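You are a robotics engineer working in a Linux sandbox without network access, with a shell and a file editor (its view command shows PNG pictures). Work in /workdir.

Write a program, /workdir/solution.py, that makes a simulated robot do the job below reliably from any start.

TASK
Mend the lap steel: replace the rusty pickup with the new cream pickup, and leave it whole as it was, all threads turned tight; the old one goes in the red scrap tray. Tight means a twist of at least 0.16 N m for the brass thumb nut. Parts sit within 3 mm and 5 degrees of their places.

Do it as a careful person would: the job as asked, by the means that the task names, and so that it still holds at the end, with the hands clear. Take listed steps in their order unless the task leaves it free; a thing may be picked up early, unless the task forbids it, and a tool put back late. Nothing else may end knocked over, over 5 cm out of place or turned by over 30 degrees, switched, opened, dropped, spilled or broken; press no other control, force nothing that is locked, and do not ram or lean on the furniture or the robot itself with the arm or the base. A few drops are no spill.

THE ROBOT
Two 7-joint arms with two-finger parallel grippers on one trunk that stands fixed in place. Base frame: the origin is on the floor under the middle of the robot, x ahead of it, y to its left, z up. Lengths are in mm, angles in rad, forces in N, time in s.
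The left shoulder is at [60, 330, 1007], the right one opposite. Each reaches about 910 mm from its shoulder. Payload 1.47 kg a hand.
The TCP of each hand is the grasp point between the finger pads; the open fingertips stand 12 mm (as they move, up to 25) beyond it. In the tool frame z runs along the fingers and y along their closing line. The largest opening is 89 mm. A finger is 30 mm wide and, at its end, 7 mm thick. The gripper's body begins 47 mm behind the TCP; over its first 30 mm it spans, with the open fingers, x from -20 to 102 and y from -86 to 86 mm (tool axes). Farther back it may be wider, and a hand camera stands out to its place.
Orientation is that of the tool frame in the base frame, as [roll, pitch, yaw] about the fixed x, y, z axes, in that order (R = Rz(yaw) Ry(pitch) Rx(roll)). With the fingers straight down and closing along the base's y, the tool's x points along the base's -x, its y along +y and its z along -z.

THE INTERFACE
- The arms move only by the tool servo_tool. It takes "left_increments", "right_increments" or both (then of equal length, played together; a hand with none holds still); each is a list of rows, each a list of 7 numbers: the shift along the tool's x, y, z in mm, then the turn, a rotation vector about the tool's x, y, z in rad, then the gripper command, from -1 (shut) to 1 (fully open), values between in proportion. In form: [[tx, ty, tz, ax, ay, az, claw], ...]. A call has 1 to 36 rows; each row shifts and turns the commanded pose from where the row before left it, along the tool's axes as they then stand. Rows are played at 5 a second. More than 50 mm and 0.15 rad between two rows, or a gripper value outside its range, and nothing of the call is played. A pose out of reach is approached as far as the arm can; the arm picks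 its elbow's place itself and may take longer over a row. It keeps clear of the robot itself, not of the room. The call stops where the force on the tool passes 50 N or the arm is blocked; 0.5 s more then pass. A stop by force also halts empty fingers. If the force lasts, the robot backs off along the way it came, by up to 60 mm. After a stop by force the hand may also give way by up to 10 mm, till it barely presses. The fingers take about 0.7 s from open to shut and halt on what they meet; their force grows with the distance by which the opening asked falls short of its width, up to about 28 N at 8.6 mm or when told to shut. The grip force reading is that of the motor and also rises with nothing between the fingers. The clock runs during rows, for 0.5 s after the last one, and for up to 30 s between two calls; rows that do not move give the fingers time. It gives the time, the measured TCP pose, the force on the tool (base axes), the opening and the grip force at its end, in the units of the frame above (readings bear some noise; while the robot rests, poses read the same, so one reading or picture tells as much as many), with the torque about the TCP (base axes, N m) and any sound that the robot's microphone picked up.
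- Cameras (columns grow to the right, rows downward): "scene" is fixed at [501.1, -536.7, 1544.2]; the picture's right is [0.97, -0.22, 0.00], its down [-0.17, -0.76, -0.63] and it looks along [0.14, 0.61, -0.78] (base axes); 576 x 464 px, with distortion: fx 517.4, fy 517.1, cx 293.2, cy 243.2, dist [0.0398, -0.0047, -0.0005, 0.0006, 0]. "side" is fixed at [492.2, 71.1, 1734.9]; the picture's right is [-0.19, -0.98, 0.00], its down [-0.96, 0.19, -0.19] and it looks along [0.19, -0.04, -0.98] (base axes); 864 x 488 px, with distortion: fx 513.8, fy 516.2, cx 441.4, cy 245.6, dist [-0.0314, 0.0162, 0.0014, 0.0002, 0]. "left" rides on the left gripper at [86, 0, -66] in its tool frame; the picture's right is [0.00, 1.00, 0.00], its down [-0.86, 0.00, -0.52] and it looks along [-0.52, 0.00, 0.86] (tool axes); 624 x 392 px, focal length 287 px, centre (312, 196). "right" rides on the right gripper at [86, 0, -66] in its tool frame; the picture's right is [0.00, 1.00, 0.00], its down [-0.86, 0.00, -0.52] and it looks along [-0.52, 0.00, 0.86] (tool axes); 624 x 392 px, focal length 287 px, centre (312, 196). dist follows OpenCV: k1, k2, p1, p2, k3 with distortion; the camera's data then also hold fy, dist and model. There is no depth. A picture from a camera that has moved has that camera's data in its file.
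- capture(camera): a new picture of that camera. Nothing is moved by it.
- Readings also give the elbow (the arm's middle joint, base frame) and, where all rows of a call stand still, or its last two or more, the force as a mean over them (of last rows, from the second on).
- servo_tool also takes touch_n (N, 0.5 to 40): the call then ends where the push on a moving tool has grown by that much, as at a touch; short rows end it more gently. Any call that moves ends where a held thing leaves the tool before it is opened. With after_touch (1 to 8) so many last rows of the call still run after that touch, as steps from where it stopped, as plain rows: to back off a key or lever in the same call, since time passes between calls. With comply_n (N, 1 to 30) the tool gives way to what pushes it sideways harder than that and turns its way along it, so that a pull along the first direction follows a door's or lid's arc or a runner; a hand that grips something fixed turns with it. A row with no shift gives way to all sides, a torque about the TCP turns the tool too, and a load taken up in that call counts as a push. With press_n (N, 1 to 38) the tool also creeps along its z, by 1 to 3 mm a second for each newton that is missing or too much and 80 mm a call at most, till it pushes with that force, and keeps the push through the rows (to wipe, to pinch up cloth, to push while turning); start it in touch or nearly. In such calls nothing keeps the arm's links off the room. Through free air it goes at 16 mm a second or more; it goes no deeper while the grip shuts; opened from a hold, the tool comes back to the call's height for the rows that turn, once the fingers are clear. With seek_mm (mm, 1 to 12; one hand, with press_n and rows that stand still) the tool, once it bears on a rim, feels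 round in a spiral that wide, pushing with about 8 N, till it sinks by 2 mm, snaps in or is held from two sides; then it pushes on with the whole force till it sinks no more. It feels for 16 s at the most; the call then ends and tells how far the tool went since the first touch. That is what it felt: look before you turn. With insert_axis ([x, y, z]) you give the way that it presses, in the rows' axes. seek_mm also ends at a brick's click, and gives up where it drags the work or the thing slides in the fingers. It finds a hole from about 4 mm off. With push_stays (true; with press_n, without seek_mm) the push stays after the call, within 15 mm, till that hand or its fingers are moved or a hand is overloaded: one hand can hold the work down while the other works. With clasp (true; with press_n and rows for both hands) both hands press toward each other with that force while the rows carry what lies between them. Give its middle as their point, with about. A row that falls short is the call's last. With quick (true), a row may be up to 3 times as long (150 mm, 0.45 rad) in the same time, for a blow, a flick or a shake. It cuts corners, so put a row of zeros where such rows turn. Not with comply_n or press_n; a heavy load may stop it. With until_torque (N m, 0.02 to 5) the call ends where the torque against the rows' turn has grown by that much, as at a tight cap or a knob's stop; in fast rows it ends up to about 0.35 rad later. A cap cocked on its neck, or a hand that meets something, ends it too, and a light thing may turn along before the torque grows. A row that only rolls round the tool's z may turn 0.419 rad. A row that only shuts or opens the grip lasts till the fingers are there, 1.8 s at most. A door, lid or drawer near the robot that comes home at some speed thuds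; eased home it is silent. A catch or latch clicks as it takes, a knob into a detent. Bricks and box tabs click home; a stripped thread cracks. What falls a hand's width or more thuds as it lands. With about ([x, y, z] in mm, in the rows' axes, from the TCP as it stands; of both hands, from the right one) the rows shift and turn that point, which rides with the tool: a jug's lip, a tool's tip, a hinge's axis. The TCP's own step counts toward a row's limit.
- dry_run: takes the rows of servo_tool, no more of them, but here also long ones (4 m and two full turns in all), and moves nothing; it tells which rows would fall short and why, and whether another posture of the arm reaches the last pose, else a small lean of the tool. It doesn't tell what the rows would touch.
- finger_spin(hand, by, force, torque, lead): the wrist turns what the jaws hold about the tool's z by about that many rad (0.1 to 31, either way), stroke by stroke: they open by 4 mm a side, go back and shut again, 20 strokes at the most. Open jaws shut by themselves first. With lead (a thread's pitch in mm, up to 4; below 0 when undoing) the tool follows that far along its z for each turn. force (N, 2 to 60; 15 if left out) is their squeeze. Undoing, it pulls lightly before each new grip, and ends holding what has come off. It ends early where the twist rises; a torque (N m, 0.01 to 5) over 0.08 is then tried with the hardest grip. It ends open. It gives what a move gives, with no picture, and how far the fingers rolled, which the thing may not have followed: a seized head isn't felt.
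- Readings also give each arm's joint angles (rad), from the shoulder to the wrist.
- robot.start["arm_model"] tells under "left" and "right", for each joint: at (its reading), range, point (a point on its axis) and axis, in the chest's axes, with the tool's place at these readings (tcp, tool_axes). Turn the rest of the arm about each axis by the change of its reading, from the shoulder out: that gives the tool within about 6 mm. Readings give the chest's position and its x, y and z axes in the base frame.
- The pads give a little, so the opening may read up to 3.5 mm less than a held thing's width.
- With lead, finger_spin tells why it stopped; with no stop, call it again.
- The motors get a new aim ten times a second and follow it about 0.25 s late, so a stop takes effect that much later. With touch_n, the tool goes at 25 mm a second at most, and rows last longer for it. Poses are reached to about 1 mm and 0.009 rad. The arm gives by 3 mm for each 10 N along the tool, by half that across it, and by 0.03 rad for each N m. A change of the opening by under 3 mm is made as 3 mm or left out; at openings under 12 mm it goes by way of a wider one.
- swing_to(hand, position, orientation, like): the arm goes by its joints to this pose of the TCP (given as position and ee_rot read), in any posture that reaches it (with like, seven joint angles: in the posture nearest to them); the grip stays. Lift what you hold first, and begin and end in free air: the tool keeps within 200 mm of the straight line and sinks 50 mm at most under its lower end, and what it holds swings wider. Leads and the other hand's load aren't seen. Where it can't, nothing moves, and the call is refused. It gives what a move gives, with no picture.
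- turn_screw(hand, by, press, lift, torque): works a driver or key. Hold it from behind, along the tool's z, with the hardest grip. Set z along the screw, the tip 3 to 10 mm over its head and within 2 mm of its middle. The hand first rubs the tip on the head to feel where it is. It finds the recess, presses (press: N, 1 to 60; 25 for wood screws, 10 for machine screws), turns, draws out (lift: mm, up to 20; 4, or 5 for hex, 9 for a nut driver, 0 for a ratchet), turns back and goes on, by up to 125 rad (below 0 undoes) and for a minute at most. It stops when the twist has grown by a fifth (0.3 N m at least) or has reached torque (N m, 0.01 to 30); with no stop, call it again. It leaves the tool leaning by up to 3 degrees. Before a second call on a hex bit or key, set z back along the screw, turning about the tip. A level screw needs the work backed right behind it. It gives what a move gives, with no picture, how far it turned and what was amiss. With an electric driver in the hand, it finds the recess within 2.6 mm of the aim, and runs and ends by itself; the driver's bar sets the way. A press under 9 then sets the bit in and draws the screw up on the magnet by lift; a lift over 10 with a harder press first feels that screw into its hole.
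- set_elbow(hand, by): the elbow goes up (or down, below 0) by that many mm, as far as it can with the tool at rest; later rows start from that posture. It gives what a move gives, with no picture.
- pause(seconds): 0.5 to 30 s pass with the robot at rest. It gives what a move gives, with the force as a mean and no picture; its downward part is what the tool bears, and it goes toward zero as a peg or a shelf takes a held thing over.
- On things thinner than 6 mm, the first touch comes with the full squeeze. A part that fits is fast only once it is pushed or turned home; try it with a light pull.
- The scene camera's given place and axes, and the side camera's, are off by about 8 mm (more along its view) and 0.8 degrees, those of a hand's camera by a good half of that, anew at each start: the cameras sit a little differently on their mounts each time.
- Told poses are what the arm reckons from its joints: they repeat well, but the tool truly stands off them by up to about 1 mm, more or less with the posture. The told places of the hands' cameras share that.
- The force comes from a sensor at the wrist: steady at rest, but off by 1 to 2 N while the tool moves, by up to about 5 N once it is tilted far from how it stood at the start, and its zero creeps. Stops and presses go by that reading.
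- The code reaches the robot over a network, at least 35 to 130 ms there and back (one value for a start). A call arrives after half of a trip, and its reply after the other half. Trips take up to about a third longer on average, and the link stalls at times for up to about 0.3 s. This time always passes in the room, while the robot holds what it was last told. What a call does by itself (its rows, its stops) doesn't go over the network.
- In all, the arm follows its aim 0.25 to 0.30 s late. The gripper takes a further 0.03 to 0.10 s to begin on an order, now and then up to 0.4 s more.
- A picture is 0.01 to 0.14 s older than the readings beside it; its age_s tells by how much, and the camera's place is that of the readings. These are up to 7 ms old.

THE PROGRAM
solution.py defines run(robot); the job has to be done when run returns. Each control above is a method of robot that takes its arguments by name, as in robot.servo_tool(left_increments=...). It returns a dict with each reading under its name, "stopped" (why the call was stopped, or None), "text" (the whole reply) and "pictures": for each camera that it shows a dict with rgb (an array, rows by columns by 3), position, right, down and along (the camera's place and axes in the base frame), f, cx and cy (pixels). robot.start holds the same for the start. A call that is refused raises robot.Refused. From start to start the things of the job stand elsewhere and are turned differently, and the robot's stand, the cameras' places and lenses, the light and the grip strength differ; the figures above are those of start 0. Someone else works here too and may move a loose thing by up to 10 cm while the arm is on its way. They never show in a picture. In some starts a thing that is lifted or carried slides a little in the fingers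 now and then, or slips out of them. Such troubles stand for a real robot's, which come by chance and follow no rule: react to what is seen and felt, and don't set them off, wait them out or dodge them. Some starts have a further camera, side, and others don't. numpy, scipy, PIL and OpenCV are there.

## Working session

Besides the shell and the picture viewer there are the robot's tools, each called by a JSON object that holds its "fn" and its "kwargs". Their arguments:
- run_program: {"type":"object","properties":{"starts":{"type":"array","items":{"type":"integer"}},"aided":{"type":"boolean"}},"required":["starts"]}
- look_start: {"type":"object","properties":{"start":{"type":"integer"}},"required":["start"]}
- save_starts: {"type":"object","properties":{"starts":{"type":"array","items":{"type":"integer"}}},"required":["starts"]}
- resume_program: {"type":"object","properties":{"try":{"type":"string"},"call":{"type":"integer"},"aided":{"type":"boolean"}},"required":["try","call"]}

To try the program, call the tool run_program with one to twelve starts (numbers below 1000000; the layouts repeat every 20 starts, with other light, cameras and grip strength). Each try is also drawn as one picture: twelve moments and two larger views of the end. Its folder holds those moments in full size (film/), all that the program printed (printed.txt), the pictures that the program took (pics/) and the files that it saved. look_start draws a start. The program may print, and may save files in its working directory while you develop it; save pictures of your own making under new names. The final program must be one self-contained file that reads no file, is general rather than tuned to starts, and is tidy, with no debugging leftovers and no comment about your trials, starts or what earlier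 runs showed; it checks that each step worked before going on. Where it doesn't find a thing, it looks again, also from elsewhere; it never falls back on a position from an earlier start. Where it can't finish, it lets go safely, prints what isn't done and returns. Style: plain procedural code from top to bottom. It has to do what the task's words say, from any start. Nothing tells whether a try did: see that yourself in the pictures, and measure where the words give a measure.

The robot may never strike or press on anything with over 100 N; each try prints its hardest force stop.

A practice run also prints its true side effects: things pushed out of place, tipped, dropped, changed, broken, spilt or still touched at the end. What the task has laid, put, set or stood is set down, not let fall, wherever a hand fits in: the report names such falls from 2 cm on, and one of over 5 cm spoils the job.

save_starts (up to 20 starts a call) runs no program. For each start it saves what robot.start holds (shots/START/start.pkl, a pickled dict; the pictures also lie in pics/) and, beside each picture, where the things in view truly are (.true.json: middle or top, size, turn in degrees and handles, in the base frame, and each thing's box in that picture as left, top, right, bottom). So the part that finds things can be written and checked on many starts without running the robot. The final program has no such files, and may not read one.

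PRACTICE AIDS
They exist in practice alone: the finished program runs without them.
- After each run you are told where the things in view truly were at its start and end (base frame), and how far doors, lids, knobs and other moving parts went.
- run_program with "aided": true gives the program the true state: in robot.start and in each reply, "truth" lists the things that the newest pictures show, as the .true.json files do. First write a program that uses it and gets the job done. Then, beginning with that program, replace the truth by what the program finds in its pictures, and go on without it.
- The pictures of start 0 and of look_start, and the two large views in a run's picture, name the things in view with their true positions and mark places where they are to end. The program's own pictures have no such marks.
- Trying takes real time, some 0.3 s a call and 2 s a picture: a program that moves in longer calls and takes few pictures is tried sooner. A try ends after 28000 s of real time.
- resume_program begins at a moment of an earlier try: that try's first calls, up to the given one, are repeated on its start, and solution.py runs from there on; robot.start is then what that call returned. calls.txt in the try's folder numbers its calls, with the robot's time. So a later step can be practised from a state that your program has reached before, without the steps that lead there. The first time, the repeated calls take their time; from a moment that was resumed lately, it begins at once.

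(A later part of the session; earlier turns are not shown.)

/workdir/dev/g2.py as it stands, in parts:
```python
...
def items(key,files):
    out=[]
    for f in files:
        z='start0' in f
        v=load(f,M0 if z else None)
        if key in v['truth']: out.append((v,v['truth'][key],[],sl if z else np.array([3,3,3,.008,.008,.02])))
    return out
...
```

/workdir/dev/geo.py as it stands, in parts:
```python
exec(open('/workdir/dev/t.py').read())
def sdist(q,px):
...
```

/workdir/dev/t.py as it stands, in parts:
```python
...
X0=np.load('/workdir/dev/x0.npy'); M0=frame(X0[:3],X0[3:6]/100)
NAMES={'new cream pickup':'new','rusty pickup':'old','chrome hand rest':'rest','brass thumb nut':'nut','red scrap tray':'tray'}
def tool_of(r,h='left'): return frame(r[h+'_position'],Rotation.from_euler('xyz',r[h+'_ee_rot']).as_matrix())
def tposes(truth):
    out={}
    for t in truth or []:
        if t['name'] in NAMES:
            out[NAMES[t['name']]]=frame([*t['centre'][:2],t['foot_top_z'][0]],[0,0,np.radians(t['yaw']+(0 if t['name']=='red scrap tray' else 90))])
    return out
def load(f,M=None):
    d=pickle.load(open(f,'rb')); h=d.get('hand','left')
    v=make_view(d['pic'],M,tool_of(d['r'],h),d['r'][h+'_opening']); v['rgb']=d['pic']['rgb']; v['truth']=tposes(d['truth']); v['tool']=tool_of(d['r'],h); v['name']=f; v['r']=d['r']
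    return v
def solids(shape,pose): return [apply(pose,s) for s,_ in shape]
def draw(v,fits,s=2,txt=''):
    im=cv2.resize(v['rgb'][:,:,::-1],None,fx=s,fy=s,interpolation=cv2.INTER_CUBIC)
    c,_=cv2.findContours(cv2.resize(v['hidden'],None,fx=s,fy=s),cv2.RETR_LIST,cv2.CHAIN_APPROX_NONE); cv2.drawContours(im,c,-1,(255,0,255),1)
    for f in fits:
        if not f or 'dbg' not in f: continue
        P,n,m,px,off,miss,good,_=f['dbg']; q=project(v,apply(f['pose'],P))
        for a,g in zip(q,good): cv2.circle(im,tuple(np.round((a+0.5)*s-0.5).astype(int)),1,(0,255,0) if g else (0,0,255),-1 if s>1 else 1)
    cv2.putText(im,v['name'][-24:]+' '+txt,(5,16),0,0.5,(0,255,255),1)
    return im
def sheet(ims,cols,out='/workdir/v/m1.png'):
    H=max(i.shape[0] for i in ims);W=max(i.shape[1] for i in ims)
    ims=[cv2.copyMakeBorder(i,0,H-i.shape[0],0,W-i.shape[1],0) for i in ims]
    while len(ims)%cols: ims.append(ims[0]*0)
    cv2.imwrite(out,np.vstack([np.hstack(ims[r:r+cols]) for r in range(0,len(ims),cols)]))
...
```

```bash
cd /workdir && cat > src/a_models.py <<'EOF'
"""Swaps the lap steel's rusty pickup for the cream one.

Nut off, hand rest off, old pickup into the tray; then new pickup, hand rest and nut on again.
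Things are found by their colour and placed exactly by laying a model's edges on the picture of a
hand camera. Poses are 4 x 4 matrices in the base frame; lengths are in mm, angles in rad.
"""
from types import SimpleNamespace

import cv2
import numpy as np
from scipy.optimize import least_squares
from scipy.spatial.transform import Rotation

TABLE = 740.0
UP = np.array([0.0, 0.0, 1.0])


class Setback(Exception):
    """A step did not work and may be tried again."""


# ---------------------------------------------------------------- frames

def frame(place=(0, 0, 0), turn=(0, 0, 0)):
    """A pose from a place and a rotation (matrix or rotation vector)."""
    pose = np.eye(4)
    pose[:3, :3] = turn if np.ndim(turn) == 2 else Rotation.from_rotvec(turn).as_matrix()
    pose[:3, 3] = place
    return pose


def inverse(pose):
    return np.linalg.inv(pose)


def apply(pose, points):
    return np.asarray(points) @ pose[:3, :3].T + pose[:3, 3]


def raised(pose, height):
    return frame(height * UP) @ pose


def rotation_vector(pose):
    return Rotation.from_matrix(pose[:3, :3]).as_rotvec()


def distance(a, b):
    return np.linalg.norm(a[:3, 3] - b[:3, 3])


def angle_between(a, b):
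    return np.linalg.norm(rotation_vector(inverse(a) @ b))


def heading(pose):
    return np.arctan2(pose[1, 0], pose[0, 0])


def tilt(pose):
    return np.arccos(np.clip(pose[2, 2], -1, 1))


def wrap(angle, period=2 * np.pi):
    return (angle + period / 2) % period - period / 2


# ---------------------------------------------------------------- the things
# A shape is a list of (convex solid, material), lowest first; a solid is an array of its corners.
# Edges within one material are not looked for, nor are those of material 0, which only hides.

def block(x0, x1, y0, y1, z0, z1, corner=0.0, bevel=0.0):
    """A box with rounded upright edges and bevelled level ones."""
    arc = np.linspace(0, np.pi / 2, 7)
    points = []
    for inset, rise in ((bevel, 0), (0.3 * bevel, 0.3 * bevel), (0, bevel)):
        radius = max(corner - inset, 0)
        points += [(x + sx * (radius * np.cos(a) - radius - inset), y + sy * (radius * np.sin(a) - radius - inset), z)
                   for x, sx in ((x0, -1), (x1, 1)) for y, sy in ((y0, -1), (y1, 1))
                   for z in (z0 + rise, z1 - rise) for a in arc]
    return np.unique(np.round(points, 3), axis=0)


def disc(x, y, radius, z0, z1):
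    return block(x - radius, x + radius, y - radius, y + radius, z0, z1, radius)


def body_piece(stations):
    """A stretch of the guitar's body, from (place along it, half width) pairs."""
    return np.array([(side * (half - inset), y - inset * (y > 100), z) for y, half in stations
                     for side in (-1, 1) for z, inset in ((0, 1.5), (-1.5, 0), (-40, 0), (-42, 2))])


def sheet_piece(profile):
    """A stretch of the hand rest's bent sheet, from (place along it, height) pairs."""
    return np.array([(x, y, z) for x, z in profile for y in (-18.1, 18.1)])


STRINGS = 10.5 * (np.arange(6) - 2.5)
BOUT = ((-100, 69.1), (-55, 80.9), (-40, 84.5), (-25, 86.4), (55, 86.4), (66, 85), (80, 81.4), (92, 76.3),
        (102, 68.9), (109, 59.5), (113.6, 45), (115.1, 22.5))
NECK = ((-100, 69.1), (-140, 57.9), (-170, 53.3), (-200, 50), (-280, 44.5), (-400, 38.6), (-540, 38), (-678, 42))
BEND = np.array([(39 + r * np.cos(a), 16 + r * np.sin(a)) for a in np.linspace(0, np.pi / 2, 5) for r in (7, 9)])

# The guitar's origin is the middle of the pocket's mouth, with y toward the bridge.
GUITAR = ([(body_piece(BOUT), 1)]
          + [(body_piece(NECK[n:n + 2]), 1) for n in range(len(NECK) - 1)]
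          + [(block(-29.3 + n / 4, 29.3 - n / 4, -155.7 - 95 * n, -60.7 - 95 * n, 0, 2.6), 2) for n in range(5)]
          + [(block(-36.9, 36.9, 46, 88.1, 0, 2.4), 3)]
          + [(disc(x, 74.1, 1.65, 2.4, 2.4), 4) for x in STRINGS]
          + [(block(-38, 38, 40, 50, 0, 15), 0)]
          + [(disc(x, 62, 9.6, 0, 12), 5) for x in (-61.1, 61.1)])
# The other origins are the middles of the things' feet, with x along their length.
PICKUP = [(block(-36.1, 36.1, -12.2, 12.2, 0, 22.2, 4.1, 2.6), 1)] + [(disc(x, 0, 2.4, 22.7, 22.7), 2) for x in STRINGS]
REST = ([(block(46, 75.3, -18.1, 18.1, 0, 2, 4) * (side, 1, 1), 1) for side in (-1, 1)]
        + [(disc(x, 0, 3, 2, 2), 2) for x in (-64, 64)]
        + [(sheet_piece(profile) * (side, 1, 1), 1) for side in (-1, 1)
           for profile in (((46, 0), (48, 0), (46, 16), (48, 16)), BEND)]
        + [(sheet_piece(((-40, 23), (-40, 25), (40, 23), (40, 25))), 1)])
NUT = [(disc(0, 0, 9.1, 0, 3.4), 1), (disc(0, 0, 5, 3.4, 27), 1), (disc(0, 0, 12.1, 27, 37.1), 1)]
TRAY = [(block(-70, 70, -50, 50, 0, 30, 10), 1)]

# A colour is log(red / green) and log(green / blue), less those of the table's top, and their spreads.
TEAL, WOOD = (0, 0, 0.17, 0.2), (0.88, 0.38, 0.22, 0.2)
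SIDE, BACK = (np.pi / 2, 0, 0), (np.pi, 0, 0)
THINGS = {
    "guitar": SimpleNamespace(shape=GUITAR, colour=WOOD, period=2 * np.pi, topples=()),
    "tray": SimpleNamespace(shape=TRAY, colour=(1.3, 0.08, 0.45, 0.15), period=np.pi, topples=()),
    "old pickup": SimpleNamespace(shape=PICKUP, colour=(0.9, 0.45, 0.3, 0.28), period=np.pi, topples=(SIDE, BACK),
                                  width=24, hold=36.5, seat=frame((0, 0, -10))),
    "new pickup": SimpleNamespace(shape=PICKUP, colour=(0.48, 0.25, 0.14, 0.14), period=np.pi, topples=(SIDE, BACK),
                                  width=24, hold=36.5, seat=frame((0, 0, -10))),
    "hand rest": SimpleNamespace(shape=REST, colour=(0.43, 0.04, 0.14, 0.11), period=np.pi, topples=(SIDE, BACK),
                                 width=36, hold=33, seat=frame((0, 0, 0))),
    "nut": SimpleNamespace(shape=NUT, colour=(0.62, 0.7, 0.28, 0.3), period=0, topples=((0, 1.46, 0), BACK),
                           width=24, hold=49.5, seat=frame((-64, 0, 2))),
}


def solids(name, pose):
    return [apply(pose, solid) for solid, _ in THINGS[name].shape]


def corners(name, pose):
    return np.vstack(solids(name, pose))
EOF
cat > src/b_vision.py <<'EOF'


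# ---------------------------------------------------------------- pictures

CAMERA_ON_TOOL = frame((86.43, 0, -66.85), [[0, -0.85636, -0.51638], [1, 0, 0], [0, -0.51638, 0.85636]])


def fingertip(opening):
    """How far the fingers reach beyond the TCP."""
    return 24.5 - 12.5 * (opening / 89) ** 3


def finger_solids(opening):
    tip, gap = fingertip(opening) + 1.5, opening / 2 - 1
    pieces = (block(-16, 16, gap, gap + 10, -20, tip), block(-18, 18, gap, gap + 21, -45, tip - 24),
              block(-18, 18, gap + 10, 80, -55, tip - 60))
    return [piece * (1, side, 1) for piece in pieces for side in (-1, 1)]


def make_view(picture, mount=np.eye(4), opening=None):
    """A picture as lightness and colour against the table's top, with its camera and blind parts."""
    rgb, f, cx, cy = (picture[key] for key in ("rgb", "f", "cx", "cy"))
    if "dist" in picture:
        lens = np.array([[f, 0, cx], [0, picture.get("fy", f), cy], [0, 0, 1]])
        rgb = cv2.undistort(rgb, lens, np.array(picture["dist"], float), None, np.array([[f, 0, cx], [0, f, cy], [0, 0, 1]]))
    logs = np.log(cv2.GaussianBlur(rgb.astype(np.float32), (0, 0), 0.7) + 6)
    colour = np.dstack([logs.mean(2), logs[..., 0] - logs[..., 1], logs[..., 1] - logs[..., 2]])
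    top = colour[(colour[..., 1] < -0.2) & (colour[..., 0] > 3.6)]
    colour -= np.median(top, axis=0) if len(top) > 500 else np.float32([4.5, -0.41, 0])
    told = frame(picture["position"], np.array([picture[key] for key in ("right", "down", "along")]).T)
    view = SimpleNamespace(colour=colour, f=f, centre=np.array([cx, cy]), told=told, camera=told @ mount,
                           tool=told @ inverse(CAMERA_ON_TOOL), blind=np.zeros(rgb.shape[:2], np.uint8))
    if opening is not None:
        for solid in finger_solids(opening):
            paint(view.blind, view, apply(view.tool, solid), 255)
    return view


def project(view, points, camera=None):
    seen = apply(inverse(view.camera if camera is None else camera), points)
    return seen[..., :2] / np.maximum(seen[..., 2:], 1) * view.f + view.centre


def fill_hull(canvas, pixels, value):
    """Fills the convex hull of the pixels and gives the indices of its corners."""
    hull = cv2.convexHull(pixels.astype(np.float32), returnPoints=False).ravel()
    cv2.fillConvexPoly(canvas, np.round(pixels[hull] * 16).astype(np.int32), value, shift=4)
    return hull


def paint(canvas, view, solid, value):
    if apply(inverse(view.camera), solid)[:, 2].min() > 15:
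        return fill_hull(canvas, project(view, solid), value)
    return None


def sample(image, pixels, outside=0, method=cv2.INTER_LINEAR):
    return cv2.remap(image, pixels.astype(np.float32), None, method, borderValue=(outside,) * 4)


def likeness(view, colour):
    """From 0 to 1 for each pixel: how well it matches the colour."""
    away = (((view.colour[..., 1:] - np.float32(colour[:2])) / np.float32(colour[2:])) ** 2).sum(2)
    return 1 / (1 + away ** 2)


def render(shape, pose, view, covers):
    """For each pixel the number of the solid that it shows (255: hidden), and the solids' outlines."""
    layer = np.zeros_like(view.blind)
    hulls = [paint(layer, view, apply(pose, solid), n + 1) for n, (solid, _) in enumerate(shape)]
    for solid in covers:
        paint(layer, view, solid, 255)
    return np.maximum(layer, view.blind), hulls


def material_table(shape):
    return np.array([0] + [material for _, material in shape] + [0] * (255 - len(shape)))


def edge_points(shape, pose, view, covers):
    """Points along those edges of a shape that the view should show, their normals and materials."""
    layer, hulls = render(shape, pose, view, covers)
    material_of = material_table(shape)
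    found = [np.zeros((0, 6))]
    for n, ((solid, material), hull) in enumerate(zip(shape, hulls)):
        if hull is None or not material:
            continue
        ring = solid[np.append(hull, hull[0])]
        sides = np.diff(project(view, apply(pose, ring)), axis=0)
        lengths = np.linalg.norm(sides, axis=1) + 1e-9
        ends = np.append(0, np.cumsum(lengths))
        at = np.arange(1e-10, min(ends[-1], 6000), 3.0)
        side = np.searchsorted(ends, at) - 1
        points = ring[side] + (ring[side + 1] - ring[side]) * ((at - ends[side]) / lengths[side])[:, None]
        normals = sides[side][:, ::-1] * (1, -1) / lengths[side, None]
        lines = project(view, apply(pose, points))[:, None] + normals[:, None] * np.array([[-3], [0], [2], [4]])
        across = sample(layer, lines, 255, cv2.INTER_NEAREST)
        on, beyond = across[:, 1], across[:, 2]
        keep = (across.max(1) < 255) & (beyond <= n) & (material_of[beyond] != material)
        keep &= (on <= n + 1) | (material_of[on] == material)
        found.append(np.c_[points, normals, np.full(len(at), material)][keep])
    found = np.vstack(found)
    return found[:, :3], found[:, 3:5], found[:, 5]


def edge_strength(view, pixels, normals, reach):
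    """How strongly the picture changes along each normal, in half-pixel steps out to the reach."""
    steps = np.arange(-2 * reach - 2, 2 * reach + 3) / 2
    lines = pixels[:, None] + normals[:, None] * steps[:, None]
    along = normals[:, None, ::-1] * (1, -1)
    profile = sum(sample(view.colour, lines + k * along, np.nan) for k in (-1, 0, 1)) / 3
    change = (profile[:, 4:] - profile[:, :-4]) * np.float32([0.5, 1, 0.7])
    return np.nan_to_num(np.linalg.norm(change, axis=2))


def nearest_edges(view, pixels, normals, width):
    """For each point, how many pixels along its normal a strong near edge lies, and its strength."""
    strength = edge_strength(view, pixels, normals, 5)
    before, middle, after = strength[:, :-2], strength[:, 1:-1], strength[:, 2:]
    at = np.arange(-9, 10) / 2
    merit = middle * ((middle >= before) & (middle > after)) * np.exp(-0.5 * (at / width) ** 2)
    best = np.arange(len(pixels)), merit.argmax(1)
    fraction = (after - before)[best] / (2 * (2 * middle - before - after)[best] + 1e-6)
    return at[best[1]] + np.clip(fraction, -1, 1) / 2, middle[best]


def nudged(pose, axes, change):
    """The pose shifted along the given axes and turned round them."""
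    turn = Rotation.from_rotvec(axes @ change[3:]).as_matrix()
    return frame(pose[:3, 3] + axes @ change[:3], turn @ pose[:3, :3])


def fit(shape, guess, view, slack, covers=(), axes=np.eye(3)):
    """Lays a shape's edges on the picture's. slack is how far off the guess may be along and round the axes.

    Two rounds of random trials get near; three of robust least squares finish. The support is the
    share of the shape's visible edges that the picture bears out.
    """
    slack = np.asarray(slack, float) + 1e-6
    change = np.zeros(6)
    dice = np.random.default_rng(0)
    for spread, width in ((1, 2.5), (0.3, 1.2), (0, 2.5), (0, 1.5), (0, 1.2)):
        pose = nudged(guess, axes, change * slack)
        points, normals, materials = edge_points(shape, pose, view, covers)
        if len(points) < 20:
            return SimpleNamespace(pose=guess, support=0.0)
        pixels = project(view, apply(pose, points))
        shifted = [project(view, apply(nudged(guess, axes, (change + unit / 100) * slack), points)) for unit in np.eye(6)]
        slopes = 100 * ((np.array(shifted) - pixels) * normals).sum(2).T
        if spread:
            reach = int(min(70, 4 + 2.5 * spread * np.linalg.norm(slopes, axis=1).max()))
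            strength = edge_strength(view, pixels, normals, reach)
            strength = cv2.GaussianBlur(strength / (strength + 0.15), (0, 0), 2 * width, sigmaY=0.01)
            trials = dice.normal(size=(3000, 6)) * spread * dice.uniform(0, 1, (3000, 1)) ** 0.3
            columns = np.clip(np.round(2 * (slopes @ trials.T + reach)).astype(int), 0, 4 * reach)
            change = change + trials[np.take_along_axis(strength, columns, 1).mean(0).argmax()]
            continue
        offset, strength = nearest_edges(view, pixels, normals, width)
        swell = 0.4 * (materials[:, None] == np.unique(materials))  # blur widens or narrows each material
        system = np.c_[slopes, swell]
        prior = np.append(change, np.zeros(swell.shape[1]))
        step = np.zeros(len(prior))
        for _ in range(8):
            weight = strength ** 2 / (strength ** 2 + 0.01) / (1 + ((offset - system @ step) / (0.4 * width)) ** 2)
            step = np.linalg.solve(system.T @ (system * weight[:, None]) + np.eye(len(prior)),
                                   system.T @ (weight * offset) - prior)
        change = change + step[:6]
    good = (abs(offset - system @ step) < 1) & (strength > 0.07)
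    targets = pixels + normals * (offset - swell @ step[6:])[:, None]
    return SimpleNamespace(pose=nudged(guess, axes, change * slack), support=good.mean(),
                           points=points[good], normals=normals[good], targets=targets[good])


def colour_share(name, shape, pose, view, covers):
    """How well the thing's place in the picture shows the thing's colour."""
    inside = material_table(shape)[render(shape, pose, view, covers)[0]] == 1
    return likeness(view, THINGS[name].colour)[inside].mean() if inside.any() else 0.0


# ---------------------------------------------------------------- the table from above

CELL = 3.0
PLAN = np.dstack(np.meshgrid(np.arange(380, 1100, CELL), np.arange(-900, 1000, CELL)))


def cell_of(points):
    return (np.asarray(points)[..., :2] - PLAN[0, 0]) / CELL


def from_above(view, image, height):
    """An image of this view as it would lie on a level plane; 0 where the camera does not see."""
    pixels = project(view, np.dstack([PLAN, np.full(PLAN.shape[:2], height)]))
    return sample(image * (view.blind == 0), np.clip(pixels, -10, 10000))


def lying(name, turn, surface):
    """The pose of a thing that lies so turned on a surface, with its middle over the origin."""
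    points = corners(name, frame(turn=turn))
    middle = (points.min(0) + points.max(0)) / 2
    return frame((-middle[0], -middle[1], surface - points[:, 2].min()), turn)


def spot(name, view, turn=(0, 0, 0), surface=TABLE):
    """Where a patch of the thing's colour and outline stands out most: how much (up to 2), and its pose."""
    thing, rest = THINGS[name], lying(name, turn, surface)
    points = corners(name, rest)
    ground = likeness(view, TEAL if surface < TABLE + 20 else WOOD)
    evidence = from_above(view, likeness(view, thing.colour) - ground, 0.35 * surface + 0.65 * points[:, 2].max())
    radius = int(np.linalg.norm(points[:, :2], axis=1).max() / CELL) + 6
    period = thing.period or (np.pi * 2 if abs(rest[2, 2]) < 0.5 else 0.01)
    best = 0.0, rest
    for yaw in np.arange(0, period, min(0.17, 8 / radius)):
        pose = frame(turn=yaw * UP) @ rest
        layer = np.zeros((2 * radius + 1,) * 2, np.uint8)
        for solid, material in thing.shape:
            fill_hull(layer, apply(pose, solid)[:, :2] / CELL + radius, 1 if material == 1 or name != "guitar" else 2)
        ring = cv2.dilate(layer, np.ones((11, 11))).astype(bool) & ~cv2.dilate(layer, np.ones((3, 3))).astype(bool)
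        stencil = (layer == 1) / (layer == 1).sum() - ring / ring.sum()
        _, score, _, (column, row) = cv2.minMaxLoc(cv2.filter2D(evidence, -1, stencil, borderType=cv2.BORDER_CONSTANT))
        if score > best[0]:
            best = score, frame((*PLAN[row, column], 0)) @ pose
    return best
EOF
python3 - <<'EOF'
s=open('/workdir/dev/t.py').read()
s=s.replace("NAMES={'new cream pickup':'new','rusty pickup':'old','chrome hand rest':'rest','brass thumb nut':'nut','red scrap tray':'tray'}","NAMES={'new cream pickup':'new pickup','rusty pickup':'old pickup','chrome hand rest':'hand rest','brass thumb nut':'nut','red scrap tray':'tray'}")
s=s.replace("(0 if t['name']=='red scrap tray' else 90)","(0 if t['name']=='red scrap tray' else 90)")
i=s.index('def load'); j=s.index('def sheet')
s=s[:i]+'''def load(f,M=None):
    d=pickle.load(open(f,'rb')); h=d.get('hand','left')
    v=make_view(d['pic'],np.eye(4) if M is None else M,d['r'][h+'_opening'] if h in ('left','right') else None); v.rgb=d['pic']['rgb']; v.truth=tposes(d['truth']); v.name=f; v.r=d['r']
    return v
def draw(v,fits,s=2,txt=''):
    im=cv2.resize(v.rgb[:,:,::-1],None,fx=s,fy=s,interpolation=cv2.INTER_CUBIC)
    c,_=cv2.findContours(cv2.resize(v.blind,None,fx=s,fy=s),cv2.RETR_LIST,cv2.CHAIN_APPROX_NONE); cv2.drawContours(im,c,-1,(255,0,255),1)
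    for name,f in fits:
        P=edge_points(THINGS[name].shape,f.pose,v,[])[0]
        for Q,col in ((P,(0,0,255)),(getattr(f,'points',P[:0]),(0,255,0))):
            for a in project(v,apply(f.pose,Q)): cv2.circle(im,tuple(np.round((a+0.5)*s-0.5).astype(int)),1,col,-1 if s>1 else 1)
    cv2.putText(im,v.name[-24:]+' '+txt,(5,16),0,0.5,(0,255,255),1)
    return im
'''+s[j:]
open('/workdir/dev/t.py','w').write(s)
EOF
cat > dev/t2.py <<'EOF'
exec(open('/workdir/dev/t.py').read())
R={}
t0=time.time()
for i in list(range(0,60,2))+[11,23,41,53,59]:
    s=pickle.load(open(f'shots/{i}/start.pkl','rb')); T={}
    for c in s['pictures']: T.update(tposes(json.load(open(f'shots/{i}/pics/000_{c}.true.json'))['things']))
    T['guitar']=T['hand rest']
    for c,p in s['pictures'].items():
        v=make_view(p,opening=s.get(c+'_opening'))
        for n in ('guitar','tray','new pickup'):
            sc,P=spot(n,v); R.setdefault((n,c),[]).append((i,sc,np.linalg.norm((P-T[n])[:2,3]),abs(np.degrees(wrap(heading(P)-heading(T[n]),THINGS[n].period)))))
print(time.time()-t0)
for k,a in sorted(R.items()):
    a=np.array(a); ok=a[:,2]<35
    print(k,ok.sum(),'score ok',np.percentile(a[ok,1],[0,10,50]),'err',np.percentile(a[ok,2],[50,100]),'yaw',np.percentile(a[ok,3],[50,100]),'bad',a[~ok][:,:3].round(2).tolist()[:6])
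EOF
python3 dev/t2.py
```

```text
245.0441415309906
('guitar', 'left') 29 score ok [0.52 0.57 0.65] err [27.82 34.61] yaw [  0.   167.35] bad [[10.0, 0.63, 71.47], [12.0, 0.54, 48.7], [16.0, 0.66, 71.47], [32.0, 0.54, 46.03], [34.0, 0.61, 69.38], [48.0, 0.6, 72.44]]
('guitar', 'right') 17 score ok [0.54 0.59 0.71] err [31.32 34.29] yaw [0.   1.28] bad [[4.0, 0.67, 44.18], [6.0, 0.52, 74.15], [8.0, 0.75, 63.73], [10.0, 0.73, 37.56], [16.0, 0.75, 37.16], [20.0, 0.54, 54.27]]
('guitar', 'scene') 28 score ok [0.71 0.9  1.13] err [16.52 32.93] yaw [0.   1.28] bad [[14.0, 0.87, 97.63], [24.0, 0.86, 90.57], [32.0, 0.86, 86.69], [36.0, 0.88, 86.56], [46.0, 1.22, 38.93], [52.0, 0.88, 90.97]]
('guitar', 'side') 35 score ok [1.   1.28 1.42] err [ 6.86 22.15] yaw [0.   1.28] bad []
('new pickup', 'left') 32 score ok [1.09 1.64 1.75] err [ 5.38 11.18] yaw [ 2.97 11.4 ] bad [[12.0, 0.76, 234.8], [32.0, 0.74, 296.89], [41.0, 0.75, 326.79]]
('new pickup', 'right') 34 score ok [1.55 1.69 1.8 ] err [ 5.24 13.89] yaw [ 2.44 10.82] bad [[8.0, 0.65, 614.39]]
('new pickup', 'scene') 33 score ok [1.16 1.63 1.79] err [11.31 32.76] yaw [ 2.18 22.64] bad [[10.0, 1.52, 35.17], [46.0, 1.72, 35.61]]
('new pickup', 'side') 35 score ok [1.65 1.81 1.84] err [ 6.32 20.1 ] yaw [2.08 5.3 ] bad []
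('tray', 'left') 27 score ok [0.63 1.04 1.2 ] err [19.1  34.37] yaw [ 7.4 90. ] bad [[12.0, 0.51, 580.33], [20.0, 0.55, 753.43], [24.0, 0.53, 790.93], [28.0, 0.58, 719.67], [32.0, 0.49, 582.38], [56.0, 0.57, 759.05]]
('tray', 'right') 35 score ok [1.26 1.4  1.49] err [ 7.07 19.1 ] yaw [ 2.34 90.  ] bad []
('tray', 'scene') 34 score ok [1.25 1.33 1.51] err [13.75 32.8 ] yaw [ 2.34 12.08] bad [[8.0, 1.1, 50.25]]
('tray', 'side') 35 score ok [1.29 1.51 1.7 ] err [ 7.07 18.36] yaw [2.34 2.34] bad []
```

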